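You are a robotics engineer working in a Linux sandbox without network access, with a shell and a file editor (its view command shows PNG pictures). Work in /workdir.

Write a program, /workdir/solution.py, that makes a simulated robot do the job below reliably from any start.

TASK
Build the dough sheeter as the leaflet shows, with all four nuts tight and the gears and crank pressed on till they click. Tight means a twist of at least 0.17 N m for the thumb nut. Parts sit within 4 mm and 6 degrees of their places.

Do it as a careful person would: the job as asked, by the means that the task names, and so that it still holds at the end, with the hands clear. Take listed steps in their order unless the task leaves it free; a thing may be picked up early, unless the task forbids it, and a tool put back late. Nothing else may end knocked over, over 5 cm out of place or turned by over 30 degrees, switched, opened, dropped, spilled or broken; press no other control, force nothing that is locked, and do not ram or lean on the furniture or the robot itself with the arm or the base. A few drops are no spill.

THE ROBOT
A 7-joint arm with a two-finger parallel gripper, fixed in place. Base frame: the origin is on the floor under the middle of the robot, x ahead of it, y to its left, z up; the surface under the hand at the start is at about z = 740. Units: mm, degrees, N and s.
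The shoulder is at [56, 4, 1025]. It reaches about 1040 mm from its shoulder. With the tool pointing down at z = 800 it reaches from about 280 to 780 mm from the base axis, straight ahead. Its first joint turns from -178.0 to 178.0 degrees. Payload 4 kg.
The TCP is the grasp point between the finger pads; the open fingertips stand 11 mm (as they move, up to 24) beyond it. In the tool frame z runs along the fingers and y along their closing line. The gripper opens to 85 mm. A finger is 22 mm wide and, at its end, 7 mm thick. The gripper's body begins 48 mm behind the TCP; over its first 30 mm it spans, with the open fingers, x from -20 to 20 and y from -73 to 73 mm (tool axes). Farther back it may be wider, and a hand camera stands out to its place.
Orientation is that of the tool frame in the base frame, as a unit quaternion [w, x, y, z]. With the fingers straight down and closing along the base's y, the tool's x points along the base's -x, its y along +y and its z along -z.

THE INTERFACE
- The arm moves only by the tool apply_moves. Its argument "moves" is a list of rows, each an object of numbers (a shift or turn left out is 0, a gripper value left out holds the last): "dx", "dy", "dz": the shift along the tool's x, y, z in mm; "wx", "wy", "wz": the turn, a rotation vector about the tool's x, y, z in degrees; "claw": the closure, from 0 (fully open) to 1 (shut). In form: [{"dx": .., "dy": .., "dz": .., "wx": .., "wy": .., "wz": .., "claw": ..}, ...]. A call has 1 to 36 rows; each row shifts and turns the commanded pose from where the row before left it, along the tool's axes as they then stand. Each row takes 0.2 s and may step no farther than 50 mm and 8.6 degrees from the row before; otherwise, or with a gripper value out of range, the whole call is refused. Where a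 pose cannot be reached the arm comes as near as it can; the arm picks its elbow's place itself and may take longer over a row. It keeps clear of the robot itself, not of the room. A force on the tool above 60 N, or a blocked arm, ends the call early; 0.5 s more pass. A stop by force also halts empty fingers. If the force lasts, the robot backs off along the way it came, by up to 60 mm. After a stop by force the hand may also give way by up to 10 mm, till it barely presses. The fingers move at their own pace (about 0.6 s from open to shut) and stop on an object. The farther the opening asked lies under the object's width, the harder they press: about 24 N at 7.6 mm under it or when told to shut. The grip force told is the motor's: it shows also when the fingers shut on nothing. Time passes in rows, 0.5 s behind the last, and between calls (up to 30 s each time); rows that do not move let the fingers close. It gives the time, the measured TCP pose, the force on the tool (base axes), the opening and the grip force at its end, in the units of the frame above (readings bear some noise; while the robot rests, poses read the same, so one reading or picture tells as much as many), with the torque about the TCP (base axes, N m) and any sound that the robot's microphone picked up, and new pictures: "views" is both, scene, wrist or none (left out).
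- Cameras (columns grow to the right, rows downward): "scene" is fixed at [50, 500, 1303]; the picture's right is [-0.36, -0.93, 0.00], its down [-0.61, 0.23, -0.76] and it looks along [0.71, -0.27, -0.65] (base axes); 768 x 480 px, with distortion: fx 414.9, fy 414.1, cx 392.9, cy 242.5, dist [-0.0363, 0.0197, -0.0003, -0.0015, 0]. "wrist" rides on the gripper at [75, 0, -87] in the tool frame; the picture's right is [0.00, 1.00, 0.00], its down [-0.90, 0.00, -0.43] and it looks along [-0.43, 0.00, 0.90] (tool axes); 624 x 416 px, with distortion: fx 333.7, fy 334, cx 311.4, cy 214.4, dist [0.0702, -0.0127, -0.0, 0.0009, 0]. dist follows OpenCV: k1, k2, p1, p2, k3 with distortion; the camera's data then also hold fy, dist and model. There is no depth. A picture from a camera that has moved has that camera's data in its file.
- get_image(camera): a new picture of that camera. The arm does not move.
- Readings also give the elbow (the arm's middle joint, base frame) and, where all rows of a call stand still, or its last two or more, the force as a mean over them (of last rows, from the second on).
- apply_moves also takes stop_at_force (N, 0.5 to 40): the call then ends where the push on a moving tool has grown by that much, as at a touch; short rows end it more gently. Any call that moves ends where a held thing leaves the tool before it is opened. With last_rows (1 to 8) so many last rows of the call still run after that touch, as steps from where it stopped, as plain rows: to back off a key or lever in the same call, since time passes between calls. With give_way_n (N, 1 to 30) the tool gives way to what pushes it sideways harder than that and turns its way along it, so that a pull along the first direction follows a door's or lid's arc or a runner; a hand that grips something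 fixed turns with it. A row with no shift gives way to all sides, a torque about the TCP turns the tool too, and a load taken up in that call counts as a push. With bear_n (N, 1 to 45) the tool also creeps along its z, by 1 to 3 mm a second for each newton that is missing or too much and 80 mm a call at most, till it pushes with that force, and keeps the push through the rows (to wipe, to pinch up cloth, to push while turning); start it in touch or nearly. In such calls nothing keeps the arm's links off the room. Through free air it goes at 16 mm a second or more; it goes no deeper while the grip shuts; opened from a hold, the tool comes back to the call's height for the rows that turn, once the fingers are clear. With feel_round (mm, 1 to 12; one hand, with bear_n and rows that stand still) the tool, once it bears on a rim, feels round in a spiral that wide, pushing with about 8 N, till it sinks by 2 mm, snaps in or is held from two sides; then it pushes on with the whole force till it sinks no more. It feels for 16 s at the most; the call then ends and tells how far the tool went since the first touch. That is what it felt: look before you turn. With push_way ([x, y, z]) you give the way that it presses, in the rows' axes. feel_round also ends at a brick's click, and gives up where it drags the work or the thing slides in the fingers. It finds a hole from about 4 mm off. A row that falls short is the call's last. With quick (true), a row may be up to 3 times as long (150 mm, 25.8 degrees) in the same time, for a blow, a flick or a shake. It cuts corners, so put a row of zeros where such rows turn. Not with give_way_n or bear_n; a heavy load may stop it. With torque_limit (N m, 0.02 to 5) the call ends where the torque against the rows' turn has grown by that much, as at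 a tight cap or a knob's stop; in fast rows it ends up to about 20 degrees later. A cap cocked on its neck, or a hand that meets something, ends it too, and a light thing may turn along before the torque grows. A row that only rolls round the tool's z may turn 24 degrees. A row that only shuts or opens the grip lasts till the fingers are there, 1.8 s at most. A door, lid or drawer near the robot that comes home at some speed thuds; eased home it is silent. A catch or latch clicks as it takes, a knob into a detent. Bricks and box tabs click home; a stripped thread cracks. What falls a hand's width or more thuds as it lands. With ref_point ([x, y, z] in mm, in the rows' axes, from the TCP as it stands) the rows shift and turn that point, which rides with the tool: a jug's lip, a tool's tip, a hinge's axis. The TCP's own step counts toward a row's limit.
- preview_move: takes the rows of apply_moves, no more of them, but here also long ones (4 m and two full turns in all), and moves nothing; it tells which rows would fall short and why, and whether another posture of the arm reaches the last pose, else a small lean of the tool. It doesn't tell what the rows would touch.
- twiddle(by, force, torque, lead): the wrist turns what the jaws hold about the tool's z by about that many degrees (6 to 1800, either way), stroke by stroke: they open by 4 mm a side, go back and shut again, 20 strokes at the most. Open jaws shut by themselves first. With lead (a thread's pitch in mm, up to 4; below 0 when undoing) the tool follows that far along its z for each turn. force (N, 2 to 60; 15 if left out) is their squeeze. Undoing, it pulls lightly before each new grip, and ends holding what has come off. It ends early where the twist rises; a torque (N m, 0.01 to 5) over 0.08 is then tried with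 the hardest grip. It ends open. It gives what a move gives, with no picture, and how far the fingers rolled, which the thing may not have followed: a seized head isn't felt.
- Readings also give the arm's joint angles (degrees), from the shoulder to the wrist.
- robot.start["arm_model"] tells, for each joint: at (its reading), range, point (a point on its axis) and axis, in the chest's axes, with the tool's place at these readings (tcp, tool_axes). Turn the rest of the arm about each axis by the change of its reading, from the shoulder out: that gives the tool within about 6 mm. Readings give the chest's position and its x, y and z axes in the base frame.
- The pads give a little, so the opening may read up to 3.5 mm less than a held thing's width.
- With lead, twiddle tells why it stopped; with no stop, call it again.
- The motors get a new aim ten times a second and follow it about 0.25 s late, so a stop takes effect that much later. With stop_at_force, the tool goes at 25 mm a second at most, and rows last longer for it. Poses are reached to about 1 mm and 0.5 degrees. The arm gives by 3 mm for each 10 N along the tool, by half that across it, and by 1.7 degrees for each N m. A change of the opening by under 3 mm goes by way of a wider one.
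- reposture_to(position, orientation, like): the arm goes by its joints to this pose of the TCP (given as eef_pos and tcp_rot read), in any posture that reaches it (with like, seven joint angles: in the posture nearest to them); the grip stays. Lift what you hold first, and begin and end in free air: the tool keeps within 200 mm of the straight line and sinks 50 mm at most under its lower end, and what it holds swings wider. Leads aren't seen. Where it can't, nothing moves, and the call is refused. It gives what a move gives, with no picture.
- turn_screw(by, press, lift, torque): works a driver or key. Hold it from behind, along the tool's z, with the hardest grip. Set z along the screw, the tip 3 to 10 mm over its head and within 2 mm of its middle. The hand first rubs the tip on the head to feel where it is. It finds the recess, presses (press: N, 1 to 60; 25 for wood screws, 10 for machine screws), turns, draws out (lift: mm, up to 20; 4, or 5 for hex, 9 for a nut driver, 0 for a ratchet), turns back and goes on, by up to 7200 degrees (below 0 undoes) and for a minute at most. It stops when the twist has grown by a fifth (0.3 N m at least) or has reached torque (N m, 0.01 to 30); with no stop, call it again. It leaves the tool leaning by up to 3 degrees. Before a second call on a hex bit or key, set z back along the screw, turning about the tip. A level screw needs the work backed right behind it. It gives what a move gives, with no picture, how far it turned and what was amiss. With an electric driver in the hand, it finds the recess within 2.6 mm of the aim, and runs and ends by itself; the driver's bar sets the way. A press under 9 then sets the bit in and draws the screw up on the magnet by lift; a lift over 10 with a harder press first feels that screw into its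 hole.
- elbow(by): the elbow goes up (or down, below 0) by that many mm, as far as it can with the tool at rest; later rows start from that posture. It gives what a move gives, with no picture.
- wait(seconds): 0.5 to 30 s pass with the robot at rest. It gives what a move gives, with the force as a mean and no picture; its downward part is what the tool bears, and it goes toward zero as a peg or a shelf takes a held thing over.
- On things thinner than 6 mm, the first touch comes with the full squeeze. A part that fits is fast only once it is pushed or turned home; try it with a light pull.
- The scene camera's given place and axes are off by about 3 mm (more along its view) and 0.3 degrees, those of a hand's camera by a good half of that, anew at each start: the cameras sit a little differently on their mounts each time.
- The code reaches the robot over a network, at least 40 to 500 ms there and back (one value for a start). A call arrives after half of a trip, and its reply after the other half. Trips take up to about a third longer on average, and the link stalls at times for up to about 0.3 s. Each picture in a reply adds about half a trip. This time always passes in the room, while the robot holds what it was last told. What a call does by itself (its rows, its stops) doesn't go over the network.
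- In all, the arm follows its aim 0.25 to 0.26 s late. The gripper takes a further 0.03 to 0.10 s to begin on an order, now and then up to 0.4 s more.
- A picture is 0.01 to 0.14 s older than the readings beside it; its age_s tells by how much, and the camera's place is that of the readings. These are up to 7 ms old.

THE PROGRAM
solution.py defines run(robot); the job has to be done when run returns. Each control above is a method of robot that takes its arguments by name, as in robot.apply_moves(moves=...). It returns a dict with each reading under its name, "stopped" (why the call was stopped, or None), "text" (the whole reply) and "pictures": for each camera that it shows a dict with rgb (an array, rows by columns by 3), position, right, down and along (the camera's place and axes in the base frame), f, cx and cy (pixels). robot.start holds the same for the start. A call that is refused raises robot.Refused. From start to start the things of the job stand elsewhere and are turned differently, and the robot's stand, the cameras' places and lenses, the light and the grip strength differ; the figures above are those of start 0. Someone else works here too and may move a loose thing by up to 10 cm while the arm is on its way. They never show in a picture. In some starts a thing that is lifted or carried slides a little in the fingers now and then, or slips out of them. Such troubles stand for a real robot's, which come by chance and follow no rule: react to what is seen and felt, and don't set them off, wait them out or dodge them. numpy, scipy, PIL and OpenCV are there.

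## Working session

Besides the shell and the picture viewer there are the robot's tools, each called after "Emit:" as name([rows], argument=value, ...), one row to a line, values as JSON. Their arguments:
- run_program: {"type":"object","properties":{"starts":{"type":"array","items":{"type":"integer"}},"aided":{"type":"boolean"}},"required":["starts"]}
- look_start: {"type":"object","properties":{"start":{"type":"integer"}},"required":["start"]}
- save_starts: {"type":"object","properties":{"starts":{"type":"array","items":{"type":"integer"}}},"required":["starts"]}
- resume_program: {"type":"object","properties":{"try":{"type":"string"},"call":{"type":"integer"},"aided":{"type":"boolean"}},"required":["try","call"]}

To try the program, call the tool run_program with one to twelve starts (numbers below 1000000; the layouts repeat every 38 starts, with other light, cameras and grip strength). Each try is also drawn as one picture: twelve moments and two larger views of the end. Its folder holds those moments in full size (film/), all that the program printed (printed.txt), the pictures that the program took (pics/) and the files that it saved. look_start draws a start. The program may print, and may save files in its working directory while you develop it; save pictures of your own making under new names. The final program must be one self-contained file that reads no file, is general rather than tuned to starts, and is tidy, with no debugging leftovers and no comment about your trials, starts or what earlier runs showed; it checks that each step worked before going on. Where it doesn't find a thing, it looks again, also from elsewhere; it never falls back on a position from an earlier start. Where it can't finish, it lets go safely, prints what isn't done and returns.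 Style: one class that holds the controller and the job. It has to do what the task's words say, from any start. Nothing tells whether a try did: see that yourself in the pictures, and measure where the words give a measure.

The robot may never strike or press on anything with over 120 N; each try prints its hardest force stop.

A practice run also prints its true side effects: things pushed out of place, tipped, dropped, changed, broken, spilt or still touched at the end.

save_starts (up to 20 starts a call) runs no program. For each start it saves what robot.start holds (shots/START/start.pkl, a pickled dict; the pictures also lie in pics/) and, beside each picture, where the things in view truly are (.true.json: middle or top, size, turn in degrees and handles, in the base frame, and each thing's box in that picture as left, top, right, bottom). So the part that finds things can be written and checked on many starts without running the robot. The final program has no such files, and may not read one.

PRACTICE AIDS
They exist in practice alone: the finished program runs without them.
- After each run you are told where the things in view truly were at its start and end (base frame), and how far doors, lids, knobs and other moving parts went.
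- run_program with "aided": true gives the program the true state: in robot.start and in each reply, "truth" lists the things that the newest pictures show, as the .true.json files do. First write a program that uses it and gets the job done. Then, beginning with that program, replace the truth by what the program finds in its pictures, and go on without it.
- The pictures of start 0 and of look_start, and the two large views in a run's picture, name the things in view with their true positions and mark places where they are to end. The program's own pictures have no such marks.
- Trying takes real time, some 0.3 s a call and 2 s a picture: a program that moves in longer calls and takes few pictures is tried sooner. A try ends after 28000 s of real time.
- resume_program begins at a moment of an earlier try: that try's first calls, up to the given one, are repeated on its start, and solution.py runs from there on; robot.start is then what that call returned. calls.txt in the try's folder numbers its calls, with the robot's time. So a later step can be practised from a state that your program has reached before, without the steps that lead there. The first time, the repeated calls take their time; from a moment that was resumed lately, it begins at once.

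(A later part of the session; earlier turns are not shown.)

```bash
cd /workdir; cat src/e_look.py src/z_dev.py make.py
```

```text
    # Finding things

    def viewpoint(self, point, distance, twist, lean=0):
        """Pose of the tool from which the camera sees a point in the middle of its picture."""
        offset = point[:2] - self.shoulder[:2]
        T = at(yaw=np.degrees(np.arctan2(offset[1], offset[0]))) @ pose(turn=-lean * Y) @ at(yaw=twist) @ DOWN
        return self.reachable(pose(point - put(T @ self.camera, distance * Z)) @ T)

    def can_look(self, T):
        return self.strain(T) < np.inf and self.clear([T], 85, 15, self.pieces(), floor=60) and self.open_above(T, 85, self.pieces())

    def best_view(self, thing, view):
        """A new picture from the side that shows the most of a thing; `view` is any picture of the hand's camera."""
        def in_sight(T):
            sight = Item(**{**vars(view), 'pose': T @ self.camera, 'hand': [(fingers(85), T)]})
            return len(edges_of(sight, [piece(thing)], self.pieces(thing))[0])
        poses = [self.viewpoint(thing.pose[:3, 3], distance, twist) for distance in (230, 290) for twist in range(-150, 151, 30)]
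        poses = [T for T in poses if self.can_look(T)]
        if poses:
            self.travel(max(poses, key=lambda T: in_sight(T) * (1 - apart(T, self.aim)[1] / 900)))
        return self.view()

    def views_of(self, point, distance, twists):
        """Pictures of a point from those of several sides that the hand can get to."""
        views, radius = [], np.linalg.norm(point[:2] - self.shoulder[:2])
        for twist in sorted(twists, reverse=self.polar(self.aim)[5] > 0):
            for extra in (0, 60, 120):
                T = self.viewpoint(point, distance + extra, twist, np.clip((radius - 540) / 9, 0, 40))
                if self.can_look(T):
                    self.travel(T)
                    views.append(self.view())
                    break
        return views

    def views_of_base(self):
        return self.views_of(put(self.base.pose, (0, -15, 70)), 330, (-120, 0, 120))

    def sweep(self, radius, height, lean, azimuths):
        """Pictures from an arc round the arm, high over everything."""
        views = []
        for azimuth in azimuths:
            eye = at(*self.shoulder[:2], height, azimuth) @ pose((radius, 0, 0), -lean * Y) @ DOWN
            T = self.reachable(eye @ inv(self.camera))
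            if self.table is None and not views:
                self.reposture(T)
            self.travel(T)
            views.append(self.view())
        return views

    def missing(self):
        """Names of the parts that are neither on the table, as far as known, nor in the hand or the sheeter."""
        names = [s.name for s in self.steps]
        for thing in self.things:
            if thing.name in names:
                names.remove(thing.name)
        return names

    def add(self, views, names, ground, **options):
        """Takes note of those of the named things that the pictures show on a part of the table or of the base's plate."""
        known = self.pieces(*(t for t in self.things if t.name == 'rack'))
        found = discover(views, ground if options.get('level') else ground * (1 - footprints(known)), names, known, **options)
        self.things += [Item(name=name, pose=T, seated=False) for name, T, _ in found]
        if found: LOG('found', *(f'{n}:{T[:3, 3].round()}:{T[2, :3].round()}:{m:.2f}' for n, T, m in found)) #DEV
        return bool(found)

    def add_missing(self, views, ground, **options):
        """Looks for the missing parts in the pictures; the large ones first, as they hide the small ones."""
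        for low, high in ((70, 999), (0, 50), (50, 70)):
            names = [n for n in self.missing() if (low <= KINDS[n].shape.radius < high) and n != 'crank' or n == 'crank' and low == 50]
            self.add(views, names, ground, **options)

    def survey(self):
        """Finds the table, the leaflet, the base and all parts, and the camera's true place on the hand."""
        views = self.sweep(550, 1170, 0, range(-64, 100, 14))
        self.table = table_top(views)
        leaflet = leaflet_pose(views, self.table)
        if leaflet is not None:
            leaflet = fit(views, [(KINDS['leaflet'].shape, leaflet)], [], leaflet, LYING, (8, 6, 4, 3))[0] @ leaflet
            self.things.append(Item(name='leaflet', pose=leaflet, seated=False))
            x, y, _ = np.moveaxis(put(inv(leaflet), FLOOR), -1, 0)
            self.table[(abs(x) < 220) & (y > -4)] = 0
        if not self.add(views, ['base'], self.table):
            views += self.sweep(480, 1130, 15, range(85, -60, -14))
            if not self.add(views, ['base'], self.table):
                raise RuntimeError('the base is not in sight')
        self.base = self.things[-1]
        self.base.seated, self.last_seen = True, self.base.pose[:3, 3]
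        views += self.views_of_base()
        self.correction = calibrate(views, [piece(self.base)])
        self.find_base(views)
        self.add(views, [n for n in self.missing() if 'roller' in n], self.table)
        rollers = [t.pose[:3, 3] for t in self.things if 'roller' in t.name]
        if rollers:
            views += self.views_of(np.mean(rollers, axis=0), 300, (0,))
            self.things = [t for t in self.things if 'roller' not in t.name]
        self.add_missing(views, self.table)
        if self.missing():
            views += self.sweep(560, 1100, 22, range(85, -60, -18))
            self.add_missing(views, self.table)
        rollers = [t.pose for t in self.things if 'roller' in t.name]
        if len(rollers) == 2:
            self.things.append(Item(name='rack', pose=at(*(rollers[0] + rollers[1])[:2, 3] / 2, TABLE, yaw_of(rollers[0])), seated=False))
        self.correction = calibrate(views, [piece(t) for t in (self.base, *self.loose())])
        self.find_base(views)
        LOG('correction', self.correction[:3, 3], turn_of(self.correction), 'missing', self.missing()) #DEV

    def surroundings(self, *without):
        """All that can hide the given things, the part in the hand included."""
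        return self.pieces(*without) + [(shape, self.tool() @ T) for shape, T in self.load()]

    def move_base(self, motion):
        for thing in self.built():
            thing.pose = motion @ thing.pose

    def find_base(self, views):
        """Follows the base, and what is built on it, to where the pictures show it; gives how well they do, or 0."""
        best = 0.25, None
        for sigma, reaches, needed in (((2, 2, 0.01, 0.01, 0.01, 0.7), (5, 3, 2, 2, 2), 1), (LYING, (14, 10, 7, 5, 3, 2, 2), 600)):
            motion, found, seen = fit(views, [piece(t) for t in self.built()], self.surroundings(*self.built()), self.base.pose, sigma, reaches)
            LOG('base', (motion @ self.base.pose - self.base.pose)[:2, 3], f'{yaw_of(motion):.2f} found {found:.2f} of {seen:.0f}') #DEV
            found *= min(1, seen / needed) ** 0.5
            if found > best[0] + 0.07:
                best = found, motion
            if found > 0.45:
                break
        if best[1] is None:
            return 0
        self.move_base(best[1])
        return best[0]

    def regain_base(self):
        """Finds the base from several sides, also if it has been moved far or has lagged behind the hand that dragged it."""
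        views, believed, options = self.views_of_base(), self.base.pose, []

        def places():
            for share in np.linspace(0, 1, int(np.linalg.norm(self.lag) / 14) + 1):
                yield pose(-share * self.lag) @ believed
            for _, T, _ in discover(views, self.table, ['base'], self.pieces(*self.built()), least=0.15):
                yield T

        for place in places():
            self.move_base(place @ inv(self.base.pose))
            options.append((self.find_base(views), self.base.pose))
            if options[-1][0] > 0.45:
                break
        merit, place = max(options, key=lambda option: option[0])
        self.base_found = merit > 0.35 and apart(place, believed)[1] < 45
        self.move_base((place if self.base_found else believed) @ inv(self.base.pose))
        if not self.base_found:
            raise RuntimeError('the base is not in sight')
        self.lag = np.zeros(3)

    def find_again(self, part, views):
        """Whether the pictures show a loose part about where it is believed to be; its pose is refined if so."""
        kind, others, spot = KINDS[part.name], self.surroundings(part), pose(part.pose[:3, 3] * (1, 1, 0))
        options = [judge(views, kind, part.pose, others), *guesses(views, kind, inv(spot) @ part.pose, spot, [(0, -4, 4)], others)]
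        merit, T = max(options, key=lambda option: option[0] - 0.03 * (option is not options[0]))
        LOG('again', part.name, (T - part.pose)[:2, 3], f'{yaw_of(T @ inv(part.pose)):.2f} merit', np.array([o[0] for o in options])) #DEV
        if merit > 0.36:
            part.pose = T
        return merit > 0.36

    def forget(self, part):
        self.things = [t for t in self.things if t is not part]
        self.last_seen = part.pose[:3, 3]

    def lose(self):
        """Takes note that the part has left the hand."""
        self.held.pose = self.tool() @ self.grasp.grip
        self.forget(self.held)
        name, self.held = self.held.name, None
        raise RuntimeError(f'the {name} slipped out')

    def search(self):
        """Looks for the missing parts round the place where one was last seen, on the base, and all over the table."""
        point = np.r_[self.last_seen[:2], TABLE]
        views = self.views_of(point, 360, (-70, 70))
        self.pick_out(views, self.table * (np.linalg.norm(FLOOR - point, axis=2) < 220))
        for sweep in ((550, 1170, 0, range(-64, 100, 14)), (560, 1100, 22, range(85, -60, -18))):
            if self.missing():
                views += self.sweep(*sweep)
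                self.pick_out(views, self.table.copy())
            if self.missing():
                around = self.views_of_base()
                self.find_base(around)
                self.pick_out(around + views, footprints([piece(self.base)]), PLATE)
                views += around

    def pick_out(self, views, ground, level=0):
        """Finds missing parts, however they lie, on a piece of ground, and makes sure of each from close by."""
        for point in self.ruled_out:
            ground[np.linalg.norm(FLOOR[..., :2] - point[:2], axis=2) < 25] = 0
        for _ in range(2):
            count = len(self.things)
            self.add_missing(views, ground, tumbled=True, level=level)
            for thing in self.things[count:]:
                close = self.views_of(thing.pose[:3, 3], 230, (-60, 60))
                distance = np.linalg.norm(FLOOR[..., :2] - thing.pose[:2, 3], axis=2)
                if close:
                    self.things = [t for t in self.things if t is not thing]
                    around = ground * (distance < KINDS[thing.name].shape.radius + 30)
                    self.add(close, [thing.name], around, tumbled=True, least=0.43 if level else 0.34, level=level)
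                ground[distance < 20] = 0


import pickle, time, traceback, base64, zlib
from PIL import Image
np.set_printoptions(suppress=True, precision=2, linewidth=200)
class Log:
    def __init__(s): s.f=None;s.calls=0;s.n=0;s.t0=time.time();s.me=None;s.said=[];s.i=-1
    def __call__(s,*a):
        if s.f is None: s.f=open('log.txt','w')
        print(f"[{s.calls} {s.me.reply['time'] if s.me else 0:.0f}s {time.time()-s.t0:.0f}r]",*[x.replace('\n',' | ') if isinstance(x,str) else x for x in a],file=s.f,flush=True)
        if a[0]=='TROUBLE': s.said.append(f'{s.i}:{str(a[1])[-60:]}'.replace('the ',''))
    def move(s,me,n,width,o):
        r=me.reply;e=me.tool();known=('time','eef_pos','tcp_rot','force','mean force','moment','gripper_width','finger_force','joint angles','elbow','joints allow','chest')
        extra=' | '.join(l for l in r['text'].split('\n') if not l.startswith(known))
        extra=extra.replace('the force on the tool changed by as much as was asked','FORCE').replace("the commanded pose now lies on the row's line, as far along as the tool got",'')
        o=' '.join(f'{k[:4]}={v}' for k,v in o.items() if k!='push_way')
        s('   mv',n,'' if width is None else f'w{width:.0f}',o or '',e[:3,3].round(1),'e',(e-me.aim)[:3,3].round(1),f'{apart(e,me.aim)[1]:.1f}','F',r['force'],'M',r['moment'],'w',r['gripper_width'],'q',[round(r['joint angles'][i]) for i in(2,3,4,5,6)],extra)
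    def picture(s,tag,v,pieces,others):
        im=cv2.resize(np.uint8(v.rgb),None,fx=1.5,fy=1.5,interpolation=cv2.INTER_CUBIC)
        P,_=edges_of(v,list(pieces),list(others))
        for p in (project(v,put(inv(v.pose),P))+.5)*1.5-.5: cv2.circle(im,(int(p[0]*16),int(p[1]*16)),12,(0,255,0),-1,cv2.LINE_AA,4)
        Image.fromarray(im).save(f'v{s.calls:03d}_{s.i:02d}_{tag}.jpg',quality=88)
    def dump(s,me,tag):
        pickle.dump((s.calls,{k:v for k,v in vars(me).items() if k not in('robot','steps','table','reply')},{k:v for k,v in me.reply.items() if k!='pictures'}),open(f'd{s.calls:03d}_{s.i:02d}_{tag}.pkl','wb'))
    def final(s,me):
        s.i=20;s('STEP 20 end')
        for v in me.views_of(put(me.base.pose,(60,-20,80)),300,(-120,0,120)): s.picture('end',v,[piece(t) for t in me.built()],[])
        if DROP:
            for st in me.steps[12:13]:
                p=st.part;g=Item(pose=at(z=20)@DOWN,width=24.4,opening=34)
                T=min((p.pose@at(yaw=a) for a in range(0,360,30)),key=lambda T:me.strain(T@g.pose));me.travel(me.hover(T@g.pose));me.close_on(Item(name=p.name,pose=T),g);me.held=None;A=me.aim
                for a in (0,.5,1,1.5,2,3,4,0,-1,-2,-3,-4,-6,-9):
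                    me.send([A@at(yaw=a)]*3);s('NUT',a,round(yaw_of(inv(A)@me.tool()),2),me.reply['moment'][2])
                me.set_width(34);me.back_off()
    def save(s,me,st):
        s.i=i=[k for k,t in enumerate(me.steps) if t is st][0]
        if me.steps[i].part: return
        s('STEP',i,me.steps[i].name)
        pickle.dump((s.calls,{k:v for k,v in vars(me).items() if k not in('robot','reply','steps')},[t.part for t in me.steps]),open(f'state{i:02d}.pkl','wb'))
        if i>=STOP: raise SystemExit
    def resume(s,me):
        if not STATE: return False
        s.calls,d,parts=pickle.loads(zlib.decompress(base64.b64decode(STATE)));vars(me).update(d)
        for t,p in zip(me.steps,parts): t.part=p
        return True
LOG=Log()
class Counted:
    def __init__(s,r): s.r=r;s.start=r.start;s.Refused=r.Refused;s.dropped=set();s.rng=np.random.default_rng(int(r.start['pictures']['wrist']['rgb'].sum()))
    def __getattr__(s,k):
        f=getattr(s.r,k)
        def g(**kw):
            me=LOG.me
            if DROP and k=='apply_moves' and me.held and len(kw)==1 and len(kw['moves'])>11 and LOG.i not in s.dropped:
                s.dropped.add(LOG.i)
                if s.rng.random()<DROP*(2.5 if LOG.i==12 else 1):
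                    m=[dict(r) for r in kw['moves']];j=int(s.rng.integers(1,len(m)-5));m[j]['claw']=max(0,1-(me.grasp.width+14)/85);m[j+3]['claw']=1.0;kw=dict(moves=m);LOG('TESTDROP',j,len(m))
            o=f(**kw);LOG.calls+=1
            return o
        return g
def run(robot):
    if STATE and 'wrist' not in (robot.start.get('pictures') or {}) or STATE and 'arm_model' not in robot.start:
        me=Sheeter.__new__(Sheeter);me.robot=Counted(robot);me.reply=robot.start;me.steps=leaflet_steps()
    else: me=Sheeter(Counted(robot))
    LOG.me=me
    try:
        if 'experiment' in globals(): LOG.resume(me);experiment(me)
        else: me.run()
    except SystemExit: pass
    except Exception: LOG(traceback.format_exc());print(traceback.format_exc()[-250:])
    print('step',LOG.i,'real',round(time.time()-LOG.t0),'; '.join(LOG.said)[-300:])
"""make.py [final] [stop=N] [resume=runs/X:step] [exp=file]"""
import sys,glob,pickle,base64,zlib,re
a=dict(x.split('=') if '=' in x else (x,1) for x in sys.argv[1:])
fs=[f for f in sorted(glob.glob('/workdir/src/*.py')) if 'z_dev' not in f];s=''.join(open(f).read() for f in fs)
if 'final' in a:
    s=re.sub(r'( +)if not LOG.resume\(self\): #DEV\n +',r'\1',s)
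    s=''.join(l for l in s.splitlines(True) if '#DEV' not in l)
else:
    st=''
    if 'resume' in a:
        d,i=a['resume'].split(':');raw=open(f'{d}/state{int(i):02d}.pkl','rb').read();st=base64.b64encode(zlib.compress(raw)).decode();print('call',pickle.loads(raw)[0])
    s+=f"\nSTOP={a.get('stop',99)}\nDROP={a.get('drop',0)}\nSTATE={st!r}\nSKIP={a.get('skip','').replace('_',' ').split(',')!r}\n"+open('/workdir/src/z_dev.py').read()
    if 'exp' in a: s+=open(a['exp']).read()
compile(s,'solution.py','exec');open(a.get('out','/workdir/solution.py'),'w').write(s)
```

```bash
cd /workdir; sed -n 1,290p src/f_job.py
```

```text
    # Choosing a grip

    def way(self, step):
        return self.base.pose[:3, :3] @ step.way

    def effort(self, T, lean):
        """Cost of holding the tool in a pose; infinite if it leans farther than allowed."""
        angle = np.degrees(np.arccos(np.clip(-T[2, 2], -1, 1)))
        return np.inf if angle > lean + 0.5 else angle / 10 + self.strain(T)

    def takings(self, name, place):
        """For each grip that the arm reaches on a part at a place, the ways to take it as (cost, a pose that looks the same)."""
        alike = place @ np.array(KINDS[name].same)
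        for grip in KINDS[name].grips:
            ways = [(self.effort(T @ grip.pose, 53), T) for T in alike[(alike @ grip.pose)[:, 2, 2] < -0.6]]
            ways = [way for way in ways if way[0] < np.inf]
            if ways:
                yield grip, ways

    def mountings(self, step):
        """The grips, and the turns of the part, with which the arm reaches a step's seat; the easiest first."""
        options, back = [], pose(-self.way(step) * (step.travel + step.gap))
        for spin, grip in product(step.spins, KINDS[step.name].grips):
            T = self.base.pose @ step.seat @ spin @ grip.pose
            if T[2, 2] < -0.6 and not grip.rough and self.effort(T, step.lean) < np.inf:
                options.append(Item(cost=grip.cost + 1.5 * self.effort(T, step.lean) + self.strain(back @ T), grip=grip, spin=spin))
        return sorted((option for option in options if option.cost < np.inf), key=lambda option: option.cost)

    def can_take(self, part, place, grip):
        """The opening with which the hand can come down to a grip on a part at a place; None if it cannot."""
        T, own, others = place @ grip.pose, [(KINDS[part.name].shape, place)], self.pieces(part)
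        for room in (16, 9) if self.clear([T], grip.width, 2, others) else ():
            path = [T, T @ at(z=-20), T @ at(z=-45)]
            if self.clear(path, grip.width + room, 3, others) and self.clear(path, grip.width + room, 1, own):
                return min(grip.width + room, 85) if self.open_above(self.hover(T), 85, others + own) else None
        return None

    def can_mount(self, step, spin, grip, things, leeway=0):
        """How far short of the seat the hand has to let go with a grip; None if the things keep it from mounting the part so.

        A roller gives way along its axis, so a part that snaps on to it needs room beyond its seat.
        """
        T, way = self.base.pose @ step.seat @ spin @ grip.pose, self.way(step)
        for short in range(0, step.short + 1, 2):
            last = pose(way * (2.5 * step.snaps - short)) @ T
            if self.clear([last, pose(-way * 12) @ last, last @ at(z=-35)], grip.width + 7 - 2 * leeway, max(1.5 - leeway, 0.01), things):
                load, first = [(KINDS[step.name].shape, inv(grip.pose))], pose(-way * (step.travel + step.gap)) @ T
                free = leeway or self.open_above(first, grip.width, things, load) and self.clear([self.hover(last)], 85, 3, things)
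                return short if free else None
        return None

    def plan(self, part, step):
        """The easiest grip with which a part can be both taken and mounted."""
        ways = {id(grip): found for grip, found in self.takings(part.name, part.pose)}
        options = [(mounting.cost + cost, mounting, T) for mounting in self.mountings(step) for cost, T in ways.get(id(mounting.grip), ())]
        shorts, openings = {}, {}
        for _, mounting, T in sorted(options, key=lambda option: option[0]):
            grip, key = mounting.grip, (id(mounting.grip), id(T))
            if id(mounting) not in shorts:
                shorts[id(mounting)] = self.can_mount(step, mounting.spin, grip, self.pieces(part))
            if shorts[id(mounting)] is not None:
                if key not in openings:
                    openings[key] = self.can_take(part, T, grip)
                if openings[key]:
                    return Item(**vars(grip), opening=openings[key], same=inv(part.pose) @ T, spin=mounting.spin, short=shorts[id(mounting)])
        return None

    def comfort(self, part):
        """Map over FLOOR of how good a place is for a part: open, within easy reach and away from the sheeter."""
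        room = room_in(self.table * (1 - footprints(self.pieces(part)))) - KINDS[part.name].shape.radius
        radius = np.linalg.norm(FLOOR[..., :2] - self.shoulder[:2], axis=2)
        yard = np.linalg.norm(FLOOR - put(self.base.pose, (40, 0, 0)), axis=2)
        return np.minimum(room, 70) - np.maximum(abs(radius - 480), 80) / 2 + np.minimum(yard, 300) / 4, room

    def free_spots(self, part):
        """Good places on the table for a part, the best first."""
        merit, room = self.comfort(part)
        merit = np.where(room < 10, -np.inf, merit - np.linalg.norm(FLOOR - part.pose[:3, 3], axis=2) / 15)
        for _ in range(4):
            if merit.max() > -np.inf:
                spot = FLOOR.reshape(-1, 3)[merit.argmax()]
                merit[np.linalg.norm(FLOOR - spot, axis=2) < 80] = -np.inf
                yield spot

    def regrips(self, part, place, ladder):
        """Grips that can take a part from a place and set it down as on a rung of the ladder, each with its rung."""
        takings = list(self.takings(part.name, place))
        for rank, rest in ladder:
            fitting = [(grip, ways) for grip, ways in takings
                       if (rest @ grip.pose)[2, 2] < -0.6 and self.clear([at(z=TABLE) @ rest @ grip.pose], grip.width + 9, 1, [])]
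            options = [(grip.cost + cost + 3 * (rest @ grip.pose)[2, 2], grip, T) for grip, ways in fitting for cost, T in ways]
            for _, grip, T in sorted(options, key=lambda option: option[0]):
                opening = self.can_take(part, T, grip)
                if opening:
                    yield Item(**vars(grip), opening=opening, same=inv(place) @ T), (rank, rest)

    def plan_place(self, part, grip, rung, spots, dead_ends):
        """A place at one of the spots where the hand can set a part down as on a rung, and from where it can go on to a better one."""
        rank, rest = rung
        better = [other for other in KINDS[part.name].ladder if other[0] < rank]
        for spot in spots:
            places = [(self.strain(T @ grip.pose), T) for T in (at(*spot, yaw) @ rest for yaw in range(0, 360, 20))]
            for strain, place in sorted(places, key=lambda option: option[0]):
                if strain < np.inf and place.tobytes() not in dead_ends and self.can_take(part, place, grip):
                    if not better or any(self.regrips(part, place, better)):
                        return place
                    dead_ends.add(place.tobytes())
        return None

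    def plan_shift(self, part):
        """A grip and a place to set a part down so that it stands upright within easy reach, or comes nearer to that."""
        spots, dead_ends = list(self.free_spots(part)), set()
        for grasp, rung in self.regrips(part, part.pose, KINDS[part.name].ladder):
            grasp.place = self.plan_place(part, grasp, rung, spots, dead_ends)
            if grasp.place is not None:
                return grasp
        return None

    def plan_nudge(self, part):
        """The pose from which the shut fingers can slide a part to a better place, and their shift."""
        shape, others, merit = KINDS[part.name].shape, self.pieces(part), self.comfort(part)[0]
        middle, bottom = put(part.pose, shape.bulk).mean(0), put(part.pose, shape.skin)[:, 2].min()
        outward, edge = unit((middle - self.shoulder) * (1, 1, 0)), room_in(self.table)
        ways = [way for way in (put(at(yaw=yaw), X) for yaw in range(0, 360, 15)) if edge[cell(middle + 70 * way)] > 45]
        for way in sorted(ways, key=lambda way: -merit[cell(middle + 70 * way)]):
            if clearance([(shape, pose(way * s + 3 * Z) @ part.pose) for s in (20, 45, 70)], others, 0.5) < 0.5:
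                continue
            for lean, across, back in product((0, 0.35, 0.7, 1, -0.35), (way, -way, cross(Z, way), cross(way, Z)), range(16, 90, 8)):
                T = frame(np.r_[middle[:2], bottom] - back * way, lean * outward - Z, across) @ at(z=-fingertip(0))
                T = at(z=bottom + 3 - put(T, fingers(0).skin)[:, 2].min()) @ T
                path = [pose(way * s) @ T for s in np.linspace(0, back + 55, 5)]
                if (self.strain(T) + self.strain(path[-1]) < np.inf and self.clear([T, T @ at(z=-20), T @ at(z=-45)], 0, 4, self.pieces())
                        and self.clear(path, 0, 2, others) and self.open_above(self.hover(T), 85, self.pieces())):
                    return T, way * (back + 55)
        return None

    # Taking and setting down

    def take(self, part, choose):
        """Looks at a part from close above, grips it as `choose` plans, and lifts it."""
        for _ in range(3):
            grasp, before = choose(), part.pose
            if grasp is None:
                raise RuntimeError(f'there is no grip on the {part.name}')
            self.travel(self.hover(part.pose @ grasp.same @ grasp.pose))
            view = self.view()
            seen = self.find_again(part, [view])
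            LOG.picture('take', view, [piece(part)], self.pieces(part)) #DEV
            if not seen:
                self.forget(part)
                raise RuntimeError(f'the {part.name} is not where it was')
            if apart(before, part.pose)[0] < 3:
                break
        part.pose = grasp.origin = part.pose @ grasp.same
        self.close_on(part, grasp)
        self.glide(self.reachable(at(z=24) @ self.aim), 12)

    def close_on(self, part, grasp):
        """Comes down from just above a part and grips it."""
        goal = part.pose @ grasp.pose
        LOG('grasp', part.name, self.polar(goal), 'opening', grasp.opening, grasp.pose[:3, 3]) #DEV
        above = np.clip(fingertip(grasp.width) - put(inv(grasp.pose), KINDS[part.name].shape.skin)[:, 2].min() + 8, 20, 45)
        self.glide(goal @ at(z=-above), 25, width=grasp.opening)
        self.settle(goal @ at(z=-above), 1.5)
        blocked = self.glide(goal, 5, stop_at_force=10) and apart(goal, self.tool())[0] > 2.5
        if not blocked:
            self.set_width(0)
        if blocked or not -4.5 < self.width() - grasp.width < 3 or self.width() < 1:
            self.set_width(grasp.opening)
            self.back_off()
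            raise RuntimeError(f'the fingers missed the {part.name}')
        grasp.grip = inv(self.tool()) @ part.pose
        grasp.grip[1, 3] = inv(grasp.pose)[1, 3]
        self.held, self.grasp = part, grasp

    def let_go(self, room):
        self.relax()
        part, self.held = self.held, None
        part.pose = self.tool() @ self.grasp.grip
        self.set_width(min(self.grasp.width + room, 85))

    def set_down(self, place):
        part, goal = self.held, place @ inv(self.grasp.grip)
        self.travel(self.reachable(at(z=26) @ goal))
        self.glide(at(z=12) @ goal, 5, stop_at_force=4)
        self.glide(at(z=-6) @ goal, 1.5, stop_at_force=4)
        self.let_go(9)
        part.pose = place
        self.back_off()

    def put_away(self):
        """Sets the part in the hand down on the table."""
        part, grip = self.held, Item(pose=inv(self.grasp.grip), width=self.grasp.width)
        part.pose = self.tool() @ self.grasp.grip
        spots = list(self.free_spots(part))
        for rung in KINDS[part.name].ladder:
            place = self.plan_place(part, grip, rung, spots, set()) if (rung[1] @ grip.pose)[2, 2] < -0.55 else None
            if place is not None:
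                return self.set_down(place)
        self.set_down(self.grasp.origin)

    def nudge(self, part, start, shift):
        """Slides a part along with the shut fingers, and looks where it has gone."""
        LOG('nudge', part.name, self.polar(start), shift) #DEV
        self.travel(self.hover(start))
        self.glide(start @ at(z=-45), 25, width=0)
        if not self.glide(start, 5, stop_at_force=6):
            self.push(unit(shift), np.linalg.norm(shift), 5, 8)
            self.glide(pose(-4 * unit(shift)) @ self.aim, 5)
        self.back_off()
        self.forget(part)
        self.search()

    def shift(self, part):
        """Gets a part to a better place, or else a neighbour that may keep the fingers from it."""
        near = [t for t in self.loose() if clearance([piece(t)], [piece(part)], 75) < 75]
        for thing in sorted(near, key=lambda t: apart(t.pose, part.pose)[0])[:3]:
            if self.plan_shift(thing):
                self.take(thing, lambda: self.plan_shift(thing))
                return self.set_down(self.grasp.place)
            nudge = self.plan_nudge(thing)
            if nudge:
                return self.nudge(thing, *nudge)
        self.forget(part)
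        self.ruled_out.append(self.last_seen)
        raise RuntimeError(f'there is no grip on the {part.name}')

    # Making room

    def mounting(self, step):
        """The easiest mounting that the things which cannot be moved allow."""
        fixed = self.pieces(*self.loose())
        return next((m for m in self.mountings(step) if self.can_mount(step, m.spin, m.grip, fixed) is not None), None)

    def make_room(self, part, step):
        """Does one thing towards a part's being mountable: moves what is in the way, the sheeter, or the part itself."""
        mounting = self.mounting(step)
        if mounting is None:
            shift = self.plan_drag()
            swept = [(KINDS['base'].shape, pose(share * shift) @ self.base.pose) for share in (0.5, 1)]
            blocking = [t for t in self.loose() if clearance(swept, [piece(t)], 15) < 15]
            return self.shift(blocking[0]) if blocking else self.drag(shift)
        blocking = [t for t in self.loose() if t is not part and self.can_mount(step, mounting.spin, mounting.grip, [piece(t)]) is None]
        self.shift(blocking[0] if blocking else part)

    def plan_drag(self):
        """The shortest shift of the sheeter on the table that gives the hand room for the steps that are left."""
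        fixed, shape = self.pieces(*self.built(), *self.loose()), KINDS['base'].shape
        for distance, angle in product((10, 30, 55, 85, 120, 160), (180, 135, 225, 90, 270)):
            way = put(at(yaw=yaw_of(self.base.pose) + angle), X)
            end = pose(way * (distance + 12)) @ self.base.pose
            if self.table[cell(put(end, shape.skin))].all() and clearance([(shape, end)], fixed, 8) >= 8:
                self.move_base(pose(way * distance))
                roomy = all(self.mounting(step) for step in self.steps if not step.part)
                self.move_base(pose(-way * distance))
                if roomy:
                    return way * (distance + 12)
        raise RuntimeError('there is no room round the sheeter')

    def drag(self, shift):
        """Slides the sheeter over the table by a firm part ahead of its middle, with a finger behind that part."""
        LOG('drag', shift) #DEV
        options, capped = [], sum(t.name == 'cap bar' for t in self.built()) == 2
        for handle in self.built():
            if handle.name not in ('base', 'cheek') + ('cap bar', 'steel roller') * capped:
                continue
            for grip, ways in self.takings(handle.name, handle.pose):
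                for cost, T in ways:
                    tool = T @ grip.pose
                    ahead, aside = (put(tool, 12 * Z) - put(self.base.pose, -25 * Y)) @ np.c_[unit(shift), cross(Z, unit(shift))]
                    cost += grip.cost + self.strain(pose(shift) @ tool) + abs(aside) / 10 - ahead / 40 - 20 * abs(tool[:3, 1] @ unit(shift))
                    options.append((cost, handle, grip, T))
        for cost, handle, grip, T in sorted(options, key=lambda option: option[0]):
            opening = cost < np.inf and not grip.rough and self.can_take(handle, T, grip)
            if opening:
                break
        else:
            raise RuntimeError('there is no grip on the sheeter')
        self.travel(self.hover(T @ grip.pose))
        self.base_found = False
        self.close_on(Item(name=handle.name, pose=T), Item(**vars(grip), opening=opening))
        self.held, start = None, self.tool()
        for _ in range(2):
            rest = shift - (self.tool() - start)[:3, 3] * (1, 1, 0)
            if np.linalg.norm(rest) > 4:
                self.push(unit(rest), np.linalg.norm(rest), 4, 40)
        self.relax()
        self.lag = (self.tool() - start)[:3, 3] * (1, 1, 0)
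        self.move_base(pose(self.lag))
```

```bash
cd /workdir; sed -n 291,531p src/f_job.py
```

```text
        self.set_width(opening)
        self.back_off()
        self.regain_base()

    # Mounting

    def find_in_hand(self, view):
        """Measures how the part sits between the fingers; tells whether it has slid."""
        shape, tool, others = KINDS[self.held.name].shape, self.tool(), self.pieces()
        T, pivot, sag = tool @ self.grasp.grip, tool @ at(z=12), 1.5 * (self.grasp.width < 6)
        motion, found, usual = fit([view], [(shape, T)], others, pivot, (1, 0.5, 0.15, 0.1 + sag, 0.15, 0.3), (5, 3, 2, 2))
        options = [(found + 0.09, motion @ T)]
        LOG('in hand', (inv(pivot) @ motion @ pivot)[:3, 3], turn_of(inv(pivot) @ motion @ pivot), f'found {found:.2f}') #DEV
        pitched = [pivot @ pose(turn=pitch * Y) @ inv(pivot) @ T for pitch in range(-24, 25, 3)]
        for guess in (T, scan([view], shape, pitched, grid(12, 1.5)[:, (0, 2, 1)] @ tool[:3, :3].T, 3)[0]):
            motion, found, seen = fit([view], [(shape, guess)], others, pivot, (3, 0.5, 3, 0.3 + sag, 3, 0.5), (10, 6, 4, 3, 2, 2))
            options.append((found * min(1, seen / (usual + 1)) ** 0.5 - apart(T, motion @ guess)[1] / 200, motion @ guess))
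            m = inv(pivot) @ motion @ guess @ inv(T) @ pivot; LOG('  wide', m[:3, 3], turn_of(m), f'found {found:.2f} merit {options[-1][0]:.2f}') #DEV
        best = max(options, key=lambda option: option[0])[1]
        LOG.picture('hand', view, [(shape, best)] + [piece(t) for t in self.built()], []) #DEV
        self.grasp.grip = inv(tool) @ best
        distance, angle = apart(best, options[0][1])
        return distance > 2 or angle > 2

    def seat(self, step):
        return self.base.pose @ step.seat @ self.grasp.spin

    def locate_seat(self, step, view):
        """The part's seat in the room, as the part that receives it really sits."""
        in_place = self.find_base([view])
        seat = self.seat(step)
        host = min((t for t in self.built() if t.name == step.host), key=lambda t: apart(t.pose, seat)[0])
        mouth = seat[:3, 3] + self.way(step) * ((KINDS[step.name].shape.skin @ step.way).max() - step.travel)
        motion, found, seen = fit([view], [piece(host)], self.surroundings(host), pose(mouth),
                                  (0.7, 0.7, 0.4 if step.snaps else 0.02, 0.02, 0.02, 0.3), (3, 2, 2), 45)
        LOG('host', host.name, (inv(seat) @ motion @ seat)[:3, 3], turn_of(motion), f'found {found:.2f} of {seen:.0f}') #DEV
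        if not in_place and found < 0.3:
            self.base_found = False
            raise RuntimeError('the base is not where it was')
        return motion @ seat

    def remaining(self, step, seat):
        """How far the part in the hand still is from its seat."""
        return (seat - self.tool() @ self.grasp.grip)[:3, 3] @ self.way(step)

    def line_up(self, step):
        """Brings the part in the hand just before its host, and gives its seat in the room."""
        back = -self.way(step)
        for _ in range(3):
            goal = pose(back * (step.travel + step.gap)) @ self.seat(step) @ inv(self.grasp.grip)
            if apart(goal, self.aim)[0] > 4:
                self.travel(goal)
            view = self.view()
            LOG.dump(self, 'hand') #DEV
            if not self.find_in_hand(view):
                break
            LOG('TROUBLE', 'slid') #DEV
            self.grasp.short = self.can_mount(step, self.grasp.spin, Item(pose=inv(self.grasp.grip), width=self.grasp.width), self.pieces(), 3)
            if self.grasp.short is None or self.strain(self.seat(step) @ inv(self.grasp.grip)) == np.inf:
                raise RuntimeError(f'the {step.name} has slid too far in the fingers')
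        seat = self.locate_seat(step, view)
        goal = pose(back * (step.travel + 3)) @ seat @ inv(self.grasp.grip)
        self.glide(goal, 10, stop_at_force=10)
        self.settle(goal)
        return seat

    def insert(self, step, seat):
        """Slides the part in the hand to its seat by touch; tells whether it got as far as the hand can bring it."""
        way, clicks = self.way(step), self.clicks
        enough = max(self.grasp.short, step.thread) + 2
        if self.push(way, 10, 1.5, 7) and self.remaining(step, seat) > max(step.travel - 4.5, enough):
            self.bear(way, [self.aim] * 3, feel_round=3)
        LOG('entered', self.remaining(step, seat) - step.travel) #DEV
        if self.remaining(step, seat) > enough + 7:
            self.push(way, self.remaining(step, seat) - enough - 3, 5, 10)
        for force in (7, 10, 13):
            if not step.thread or self.remaining(step, seat) > enough:
                self.push(way, self.remaining(step, seat) + 1.5 + force / 2, 1.5, force)
            LOG('seated', self.remaining(step, seat), (inv(seat) @ self.tool() @ self.grasp.grip)[:3, 3]) #DEV
            if self.clicks > clicks if step.snaps else self.remaining(step, seat) < enough:
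                return True
            self.relax()
            if force == 7 and not step.snaps:
                self.wiggle(way)
            elif self.remaining(step, seat) > step.travel - 4.5:
                break
        return False

    def bear(self, way, poses, **options):
        """Moves through poses while pressing the part in the hand along a way."""
        self.send(poses, bear_n=8, push_way=(way @ self.aim[:3, :3]).tolist(), **options)
        self.relax()

    def wiggle(self, way):
        """Moves the part in the hand round in small circles, turning it to and fro and pressing it, so that a corner that rests on a rim slips in."""
        axes = frame(self.aim[:3, 3], way, self.aim[:3, 1])
        turns = [(np.interp(row, (1, 5, 31, 35), (0, 1, 1, 0)), row * np.pi / 7) for row in range(36)]
        moves = [at(3 * size * np.cos(phase), 3 * size * np.sin(phase), 0, 1.8 * size * np.sin(0.6 * phase)) for size, phase in turns]
        self.bear(way, [axes @ move @ inv(axes) @ self.aim for move in moves])

    def tighten(self, step, seat):
        """Runs a nut down its rod with the hand centred on it; tells whether the twist rose to well over tight."""
        centred = at(z=2) @ seat @ self.grasp.pose
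        for _ in range(24):
            start = frame(centred[:3, 3], centred[:3, 2], self.aim[:3, 1])
            turn = self.reply['joint angles'][6] - 75
            self.send([start @ at(yaw=turn * share) for share in np.linspace(0, 1, int(abs(turn) / 22) + 2)])
            self.reply = self.robot.twiddle(by=150, force=15, torque=0.25, lead=1)
            self.aim = self.tool()
            LOG.move(self, 0, None, {}) #DEV
            if 'torque asked for' in self.reply['text']:
                return True
        return False

    def weigh_seat(self, step, part, views):
        """How well the pictures show a part on the way to its seat, and how far short of it."""
        kind, way, others = KINDS[part.name], self.way(step), self.pieces(part)
        if step.snaps:
            part.pose = scan(views, kind.shape, [part.pose @ turn for turn in turns(X, 5)], np.zeros((1, 3)), 3)[0]
        best = -1, 0
        for short in np.arange(0, step.travel, 4):
            T = pose(-way * short) @ part.pose
            motion, found, seen = fit(views, [(kind.shape, T)], others, T, np.r_[0.5 + 1.5 * abs(way @ T[:3, :3]), 0.7, 0.7, 0.7], (4, 3, 2, 2))
            merit = found * likeness(views, kind, motion @ T, others)
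            if merit > best[0] + 0.05:
                best = merit, (part.pose - motion @ T)[:3, 3] @ way
                LOG('check', part.name, f'{best[1]:.1f} found {found:.2f} {merit:.2f} of {seen:.0f}') #DEV
            if best[0] > 0.5:
                break
        if best[0] < 0.65 and step.travel < 10:
            motion, found, _ = fit(views, [(kind.shape, part.pose)], others, part.pose, (1, 1, 4, 3, 3, 1), (12, 9, 6, 4, 3, 2, 2))
            LOG('tilted', (motion @ part.pose - part.pose)[:3, 3], turn_of(motion), found) #DEV
            if found > best[0] + 0.1:
                best = found, (put(part.pose, kind.shape.skin) - put(motion @ part.pose, kind.shape.skin)).dot(way).max() - 1.5
        return best

    def inspect(self, step, part):
        """How far short of its seat the pictures show a part that was let go; None if they do not show it."""
        views = [self.view()]
        self.find_base(views)
        merit, short = self.weigh_seat(step, part, views)
        if merit < 0.45 or short > 3:
            views.append(self.best_view(part, views[0]))
            self.find_base(views)
            merit, short = self.weigh_seat(step, part, views)
        LOG.picture('check', views[-1], [piece(part)], self.pieces(part)) #DEV
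        return short if merit > 0.3 else None

    def mount(self, step):
        """Puts the part in the hand in its place, and makes sure that it is there."""
        part, grasp, way = self.held, self.grasp, self.way(step)
        for attempt in range(4):
            seat = self.line_up(step)
            home = self.insert(step, seat)
            deep = self.remaining(step, seat) < max(step.travel - 9 if attempt else 0, min(step.travel - 6, 6)) and not step.snaps
            if home or deep or self.push(-way, step.travel + step.gap - self.remaining(step, seat), 4, 12):
                break
            LOG('TROUBLE', 'stuck') #DEV
        else:
            self.base_found = False
            raise RuntimeError(f'the {step.name} does not go in')
        for _ in range(3):
            self.let_go(7)
            part.pose, part.seated = seat, True
            tight = not step.thread or self.tighten(step, seat)
            self.back_off()
            short = self.inspect(step, part)
            if short is None:
                break
            if short < 3 and tight:
                step.part = part
                return
            LOG('TROUBLE', f'short {short:.1f}') #DEV
            seat, part.pose = self.seat(step), pose(-way * short) @ self.seat(step)
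            self.travel(self.hover(part.pose @ grasp.pose))
            self.close_on(part, grasp)
            if not step.snaps and not step.thread:
                self.wiggle(way)
            self.push(way, short + 5, 1.5, 14)
        if self.held:
            self.let_go(7)
            self.back_off()
        self.forget(part)
        raise RuntimeError(f'the {step.name} is not in its place')

    # The job

    def build(self, step):
        """Works at a step till it is done, putting right what goes wrong on the way."""
        troubles = []
        for _ in range(16):
            try:
                if self.held:
                    self.put_away()
                if not self.base_found:
                    self.regain_base()
                if step.name in self.missing() or troubles and self.missing():
                    self.search()
                parts = [t for t in self.loose() if t.name == step.name]
                if not parts:
                    raise RuntimeError(f'no {step.name} is in sight')
                part = min(parts, key=lambda t: apart(t.pose, self.base.pose @ step.seat)[0])
                if self.plan(part, step):
                    self.take(part, lambda: self.plan(part, step))
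                    self.mount(step)
                    return
                self.make_room(part, step)
            except (RuntimeError, ValueError, self.robot.Refused) as error:
                LOG('TROUBLE', error if type(error) is RuntimeError else traceback.format_exc()[-700:]) #DEV
                troubles.append(str(error))
                if troubles.count(str(error)) > 3:
                    raise RuntimeError(error) from error
        raise RuntimeError(f'the {step.name} cannot be brought to its place')

    def finish(self):
        """Sets down what is still held and takes the hand clear."""
        if self.held:
            try:
                self.put_away()
            except RuntimeError:
                self.push(-Z, self.aim[2, 3] - TABLE, 5, 5)
                if self.held:
                    self.let_go(12)
        self.glide(self.reachable(at(z=max(20, 1080 - self.aim[2, 3])) @ self.aim), 25)

    def run(self):
        try:
            if not LOG.resume(self): #DEV
                self.survey()
            for step in self.steps:
                LOG.save(self, step) #DEV
                if step.name in SKIP or str(LOG.i) in SKIP or step.part: continue #DEV
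                self.build(step)
            LOG.final(self) #DEV
        except (RuntimeError, self.robot.Refused) as trouble:
            print(f'Stopped, as {trouble}. Not mounted:', ', '.join(step.name for step in self.steps if not step.part))
        self.finish()


def run(robot):
    Sheeter(robot).run()
```

```bash
cd /workdir; cat tmp/seg.sh; for s in 39 21 24 25; do echo "== $s"; grep NUT runs/019_start$s/log.txt | awk '{printf "%s/%s/%s  ", $5,$6,$7} END {print ""}'; done; for s in 30 27; do echo "== $s"; grep -E "STEP|TROUBLE|TESTDROP|found .*:|check|again" runs/019_start$s/log.txt | cut -c1-170 | tail -45; done
```

```text
#!/bin/bash
# seg.sh run start from to
awk -v a=$3 -v b=$4 '{c=substr($1,2)+0; if(c>=a&&c<=b)print}' runs/$1_start$2/log.txt | sed -E 's/ [0-9]+s [0-9]+r\] +/] /; s/ q \[[^]]*\]//; s/ M \[[^]]*\]//; s/  +/ /g' | cut -c1-${5:-190}
== 39
0/0.03/-0.02  0.5/0.61/-0.05  1/0.73/-0.05  1.5/1.45/0.01  2/2.14/-0.06  3/2.73/0.03  4/3.54/0.09  0/0.17/-0.09  -1/-0.78/-0.15  -2/-1.72/-0.01  -3/-2.92/-0.1  -4/-3.86/-0.16  -6/-5.75/-0.11  -9/-8.87/-0.1  
== 21
0/-0.37/0.03  0.5/-0.14/-0.01  1/0.44/0.22  1.5/1.27/0.29  2/1.52/0.12  3/2.33/0.19  4/3.5/0.37  0/-0.01/-0.17  -1/-0.73/-0.04  -2/-1.67/-0.1  -3/-2.87/-0.26  -4/-3.81/-0.22  -6/-5.7/-0.2  -9/-8.82/-0.15  
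== 24
0/-0.33/0.36  0.5/0.14/0.15  1/0.26/0.08  1.5/0.73/0.44  2/2.1/0.23  3/3.03/0.44  4/3.95/0.52  0/0.95/-0.29  -1/-0.67/-0.2  -2/-1.61/-0.33  -3/-2.76/-0.24  -4/-3.59/-0.45  -6/-5.68/-0.04  -9/-8.74/-0.37  
== 25
0/0.12/0.03  0.5/0.48/-0.03  1/0.95/0.03  1.5/1.43/0.01  2/2.01/0.06  3/2.96/0.08  4/4.12/0.01  0/0.23/-0.19  -1/-0.6/-0.12  -2/-1.55/-0.1  -3/-2.82/-0.08  -4/-3.8/-0.07  -6/-5.58/-0.06  -9/-8.84/-0.09  
== 30
[25 48s 60r] found base:[554. 154. 740.]:[ 0. -0.  1.]:0.51
[31 67s 86r] found steel roller:[ 631. -179.  766.]:[-0.  0.  1.]:0.73 white roller:[ 559. -180.  766.]:[ 0. -0.  1.]:0.71
[33 76s 114r] found cheek:[503. 316. 800.]:[0. 0. 1.]:0.79 cheek:[682. 241. 800.]:[ 0. -0.  1.]:0.78 feed bridge:[633. -12. 785.]:[ 0. -0.  1.]:0.75 white roller:[ 559. -
[33 76s 146r] found gap block:[404. 109. 761.]:[0. 0. 1.]:0.87 top bearing:[398. 396. 757.]:[-0.  0.  1.]:0.85 cap bar:[434. 629. 748.]:[0. 0. 1.]:0.84 top bearing:[320. 
[33 76s 154r] found crank:[451. -16. 750.]:[0. 0. 1.]:0.76
[33 76s 168r] STEP 0 cheek
[35 99s 184r] again cheek [ 0.42 -0.07] 0.09 merit [0.75 0.75]
[50 131s 217r] check cheek 0.6 found 0.79 0.79 of 181
[50 131s 217r] STEP 1 cheek
[52 138s 226r] again cheek [ 0.37 -0.09] -0.43 merit [0.83 0.83]
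[68 174s 270r] check cheek -0.1 found 0.84 0.84 of 182
[68 174s 270r] STEP 2 bronze bearing
[70 180s 276r] again bronze bearing [ 0.52 -0.42] -0.03 merit [0.74 0.74]
[85 212s 322r] check bronze bearing 0.0 found 0.00 0.00 of 0
[85 212s 322r] check bronze bearing 6.0 found 0.71 0.71 of 20
[87 219s 328r] check bronze bearing 0.7 found 0.80 0.80 of 101
[87 219s 328r] STEP 3 bronze bearing
[89 227s 335r] again bronze bearing [0.22 0.03] -0.08 merit [0.73 0.73]
[94 236s 347r] TESTDROP 2 21
[95 244s 353r] TROUBLE the bronze bearing slipped out
[99 254s 365r] found bronze bearing:[358.  54. 750.]:[0. 0. 1.]:0.65
[103 265s 378r] found bronze bearing:[359.  55. 750.]:[0. 0. 1.]:0.77
[105 272s 387r] again bronze bearing [-0.01 -0.05] 0.01 merit [0.75 0.75]
[122 308s 437r] check bronze bearing 0.6 found 0.58 0.02 of 25
[124 314s 444r] check bronze bearing 3.0 found 0.77 0.77 of 128
[124 314s 444r] TROUBLE short 3.0
[131 331s 455r] TROUBLE the fingers missed the bronze bearing
[131 331s 455r] TROUBLE no bronze bearing is in sight
[131 331s 455r] TROUBLE no bronze bearing is in sight
[131 331s 455r] TROUBLE no bronze bearing is in sight
[131 331s 455r] TROUBLE no bronze bearing is in sight
== 27
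[175 369s 539r] again steel roller [-0.45 -0.69] 0.22 merit [0.62 0.39]
[190 400s 579r] check steel roller 0.8 found 0.72 0.72 of 132
[190 400s 579r] STEP 8 top bearing
[192 405s 585r] again top bearing [0.31 0.22] 0.14 merit [0.78 0.78]
[210 434s 625r] check top bearing 0.8 found 0.85 0.85 of 108
[210 434s 625r] STEP 9 top bearing
[212 441s 631r] again top bearing [ 0.21 -0.16] -0.18 merit [0.85 0.85]
[216 447s 643r] TESTDROP 14 24
[217 455s 650r] TROUBLE the top bearing slipped out
[245 505s 720r] found top bearing:[532. 546. 760.]:[-0.  1. -0.]:0.78
[249 521s 735r] found top bearing:[533. 546. 760.]:[-0.  1. -0.]:0.80
[251 527s 747r] again top bearing [-0.34  0.15] 0.20 merit [0.85 0.85]
[264 556s 774r] again top bearing [-0.29  1.83] 0.71 merit [0.78 0.78]
[277 590s 811r] again top bearing [ 1.03 -1.57] -0.11 merit [0.82 0.82]
[295 636s 913r] check top bearing 1.6 found 0.85 0.85 of 109
[295 636s 913r] STEP 10 cap bar
[297 641s 920r] again cap bar [ 0.37 -0.04] 0.40 merit [0.82 0.82]
[314 675s 972r] check cap bar -0.5 found 0.72 0.72 of 97
[314 675s 972r] STEP 11 cap bar
[316 681s 980r] again cap bar [1.5  1.07] -1.77 merit [0.05]
[316 681s 980r] TROUBLE the cap bar is not where it was
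[320 690s 992r] found cap bar:[435. 585. 748.]:[0. 0. 1.]:0.78
[324 699s 1005r] found cap bar:[435. 585. 748.]:[0. 0. 1.]:0.77
[326 703s 1010r] again cap bar [-0.15 -0.15] 0.12 merit [0.79 0.79]
[331 710s 1021r] TESTDROP 1 27
[332 719s 1029r] TROUBLE the cap bar slipped out
[360 764s 1102r] found cap bar:[434. 587. 748.]:[ 0. -0.  1.]:0.74
[364 777s 1116r] found cap bar:[434. 587. 748.]:[0. 0. 1.]:0.80
[366 780s 1121r] again cap bar [-0.09 -0.27] -0.06 merit [0.82 0.82]
[382 808s 1166r] check cap bar -0.7 found 0.68 0.68 of 106
[382 808s 1166r] STEP 12 thumb nut
[384 816s 1176r] again thumb nut [-1.33 -0.26] -0.00 merit [0.]
[384 816s 1176r] TROUBLE the thumb nut is not where it was
[388 826s 1190r] found thumb nut:[392. 546. 749.]:[-0. -0.  1.]:0.52
[392 836s 1203r] found thumb nut:[392. 546. 749.]:[-0. -0.  1.]:0.38
[394 842s 1212r] again thumb nut [1.74 1.61] -4.00 merit [0.22 0.25]
[394 842s 1212r] TROUBLE the thumb nut is not where it was
[398 853s 1226r] found thumb nut:[393. 546. 748.]:[-0. -0.  1.]:0.53
[402 862s 1239r] found thumb nut:[393. 546. 749.]:[-0. -0.  1.]:0.36
[404 868s 1249r] again thumb nut [1.26 1.34] 0.01 merit [0.24 0.24]
[404 868s 1249r] TROUBLE the thumb nut is not where it was
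[408 879s 1262r] found thumb nut:[393. 546. 748.]:[-0. -0.  1.]:0.53
[412 888s 1275r] found thumb nut:[393. 546. 749.]:[-0. -0.  1.]:0.39
[414 895s 1285r] again thumb nut [1.37 1.47] 0.02 merit [0.24 0.23]
[414 895s 1285r] TROUBLE the thumb nut is not where it was
```

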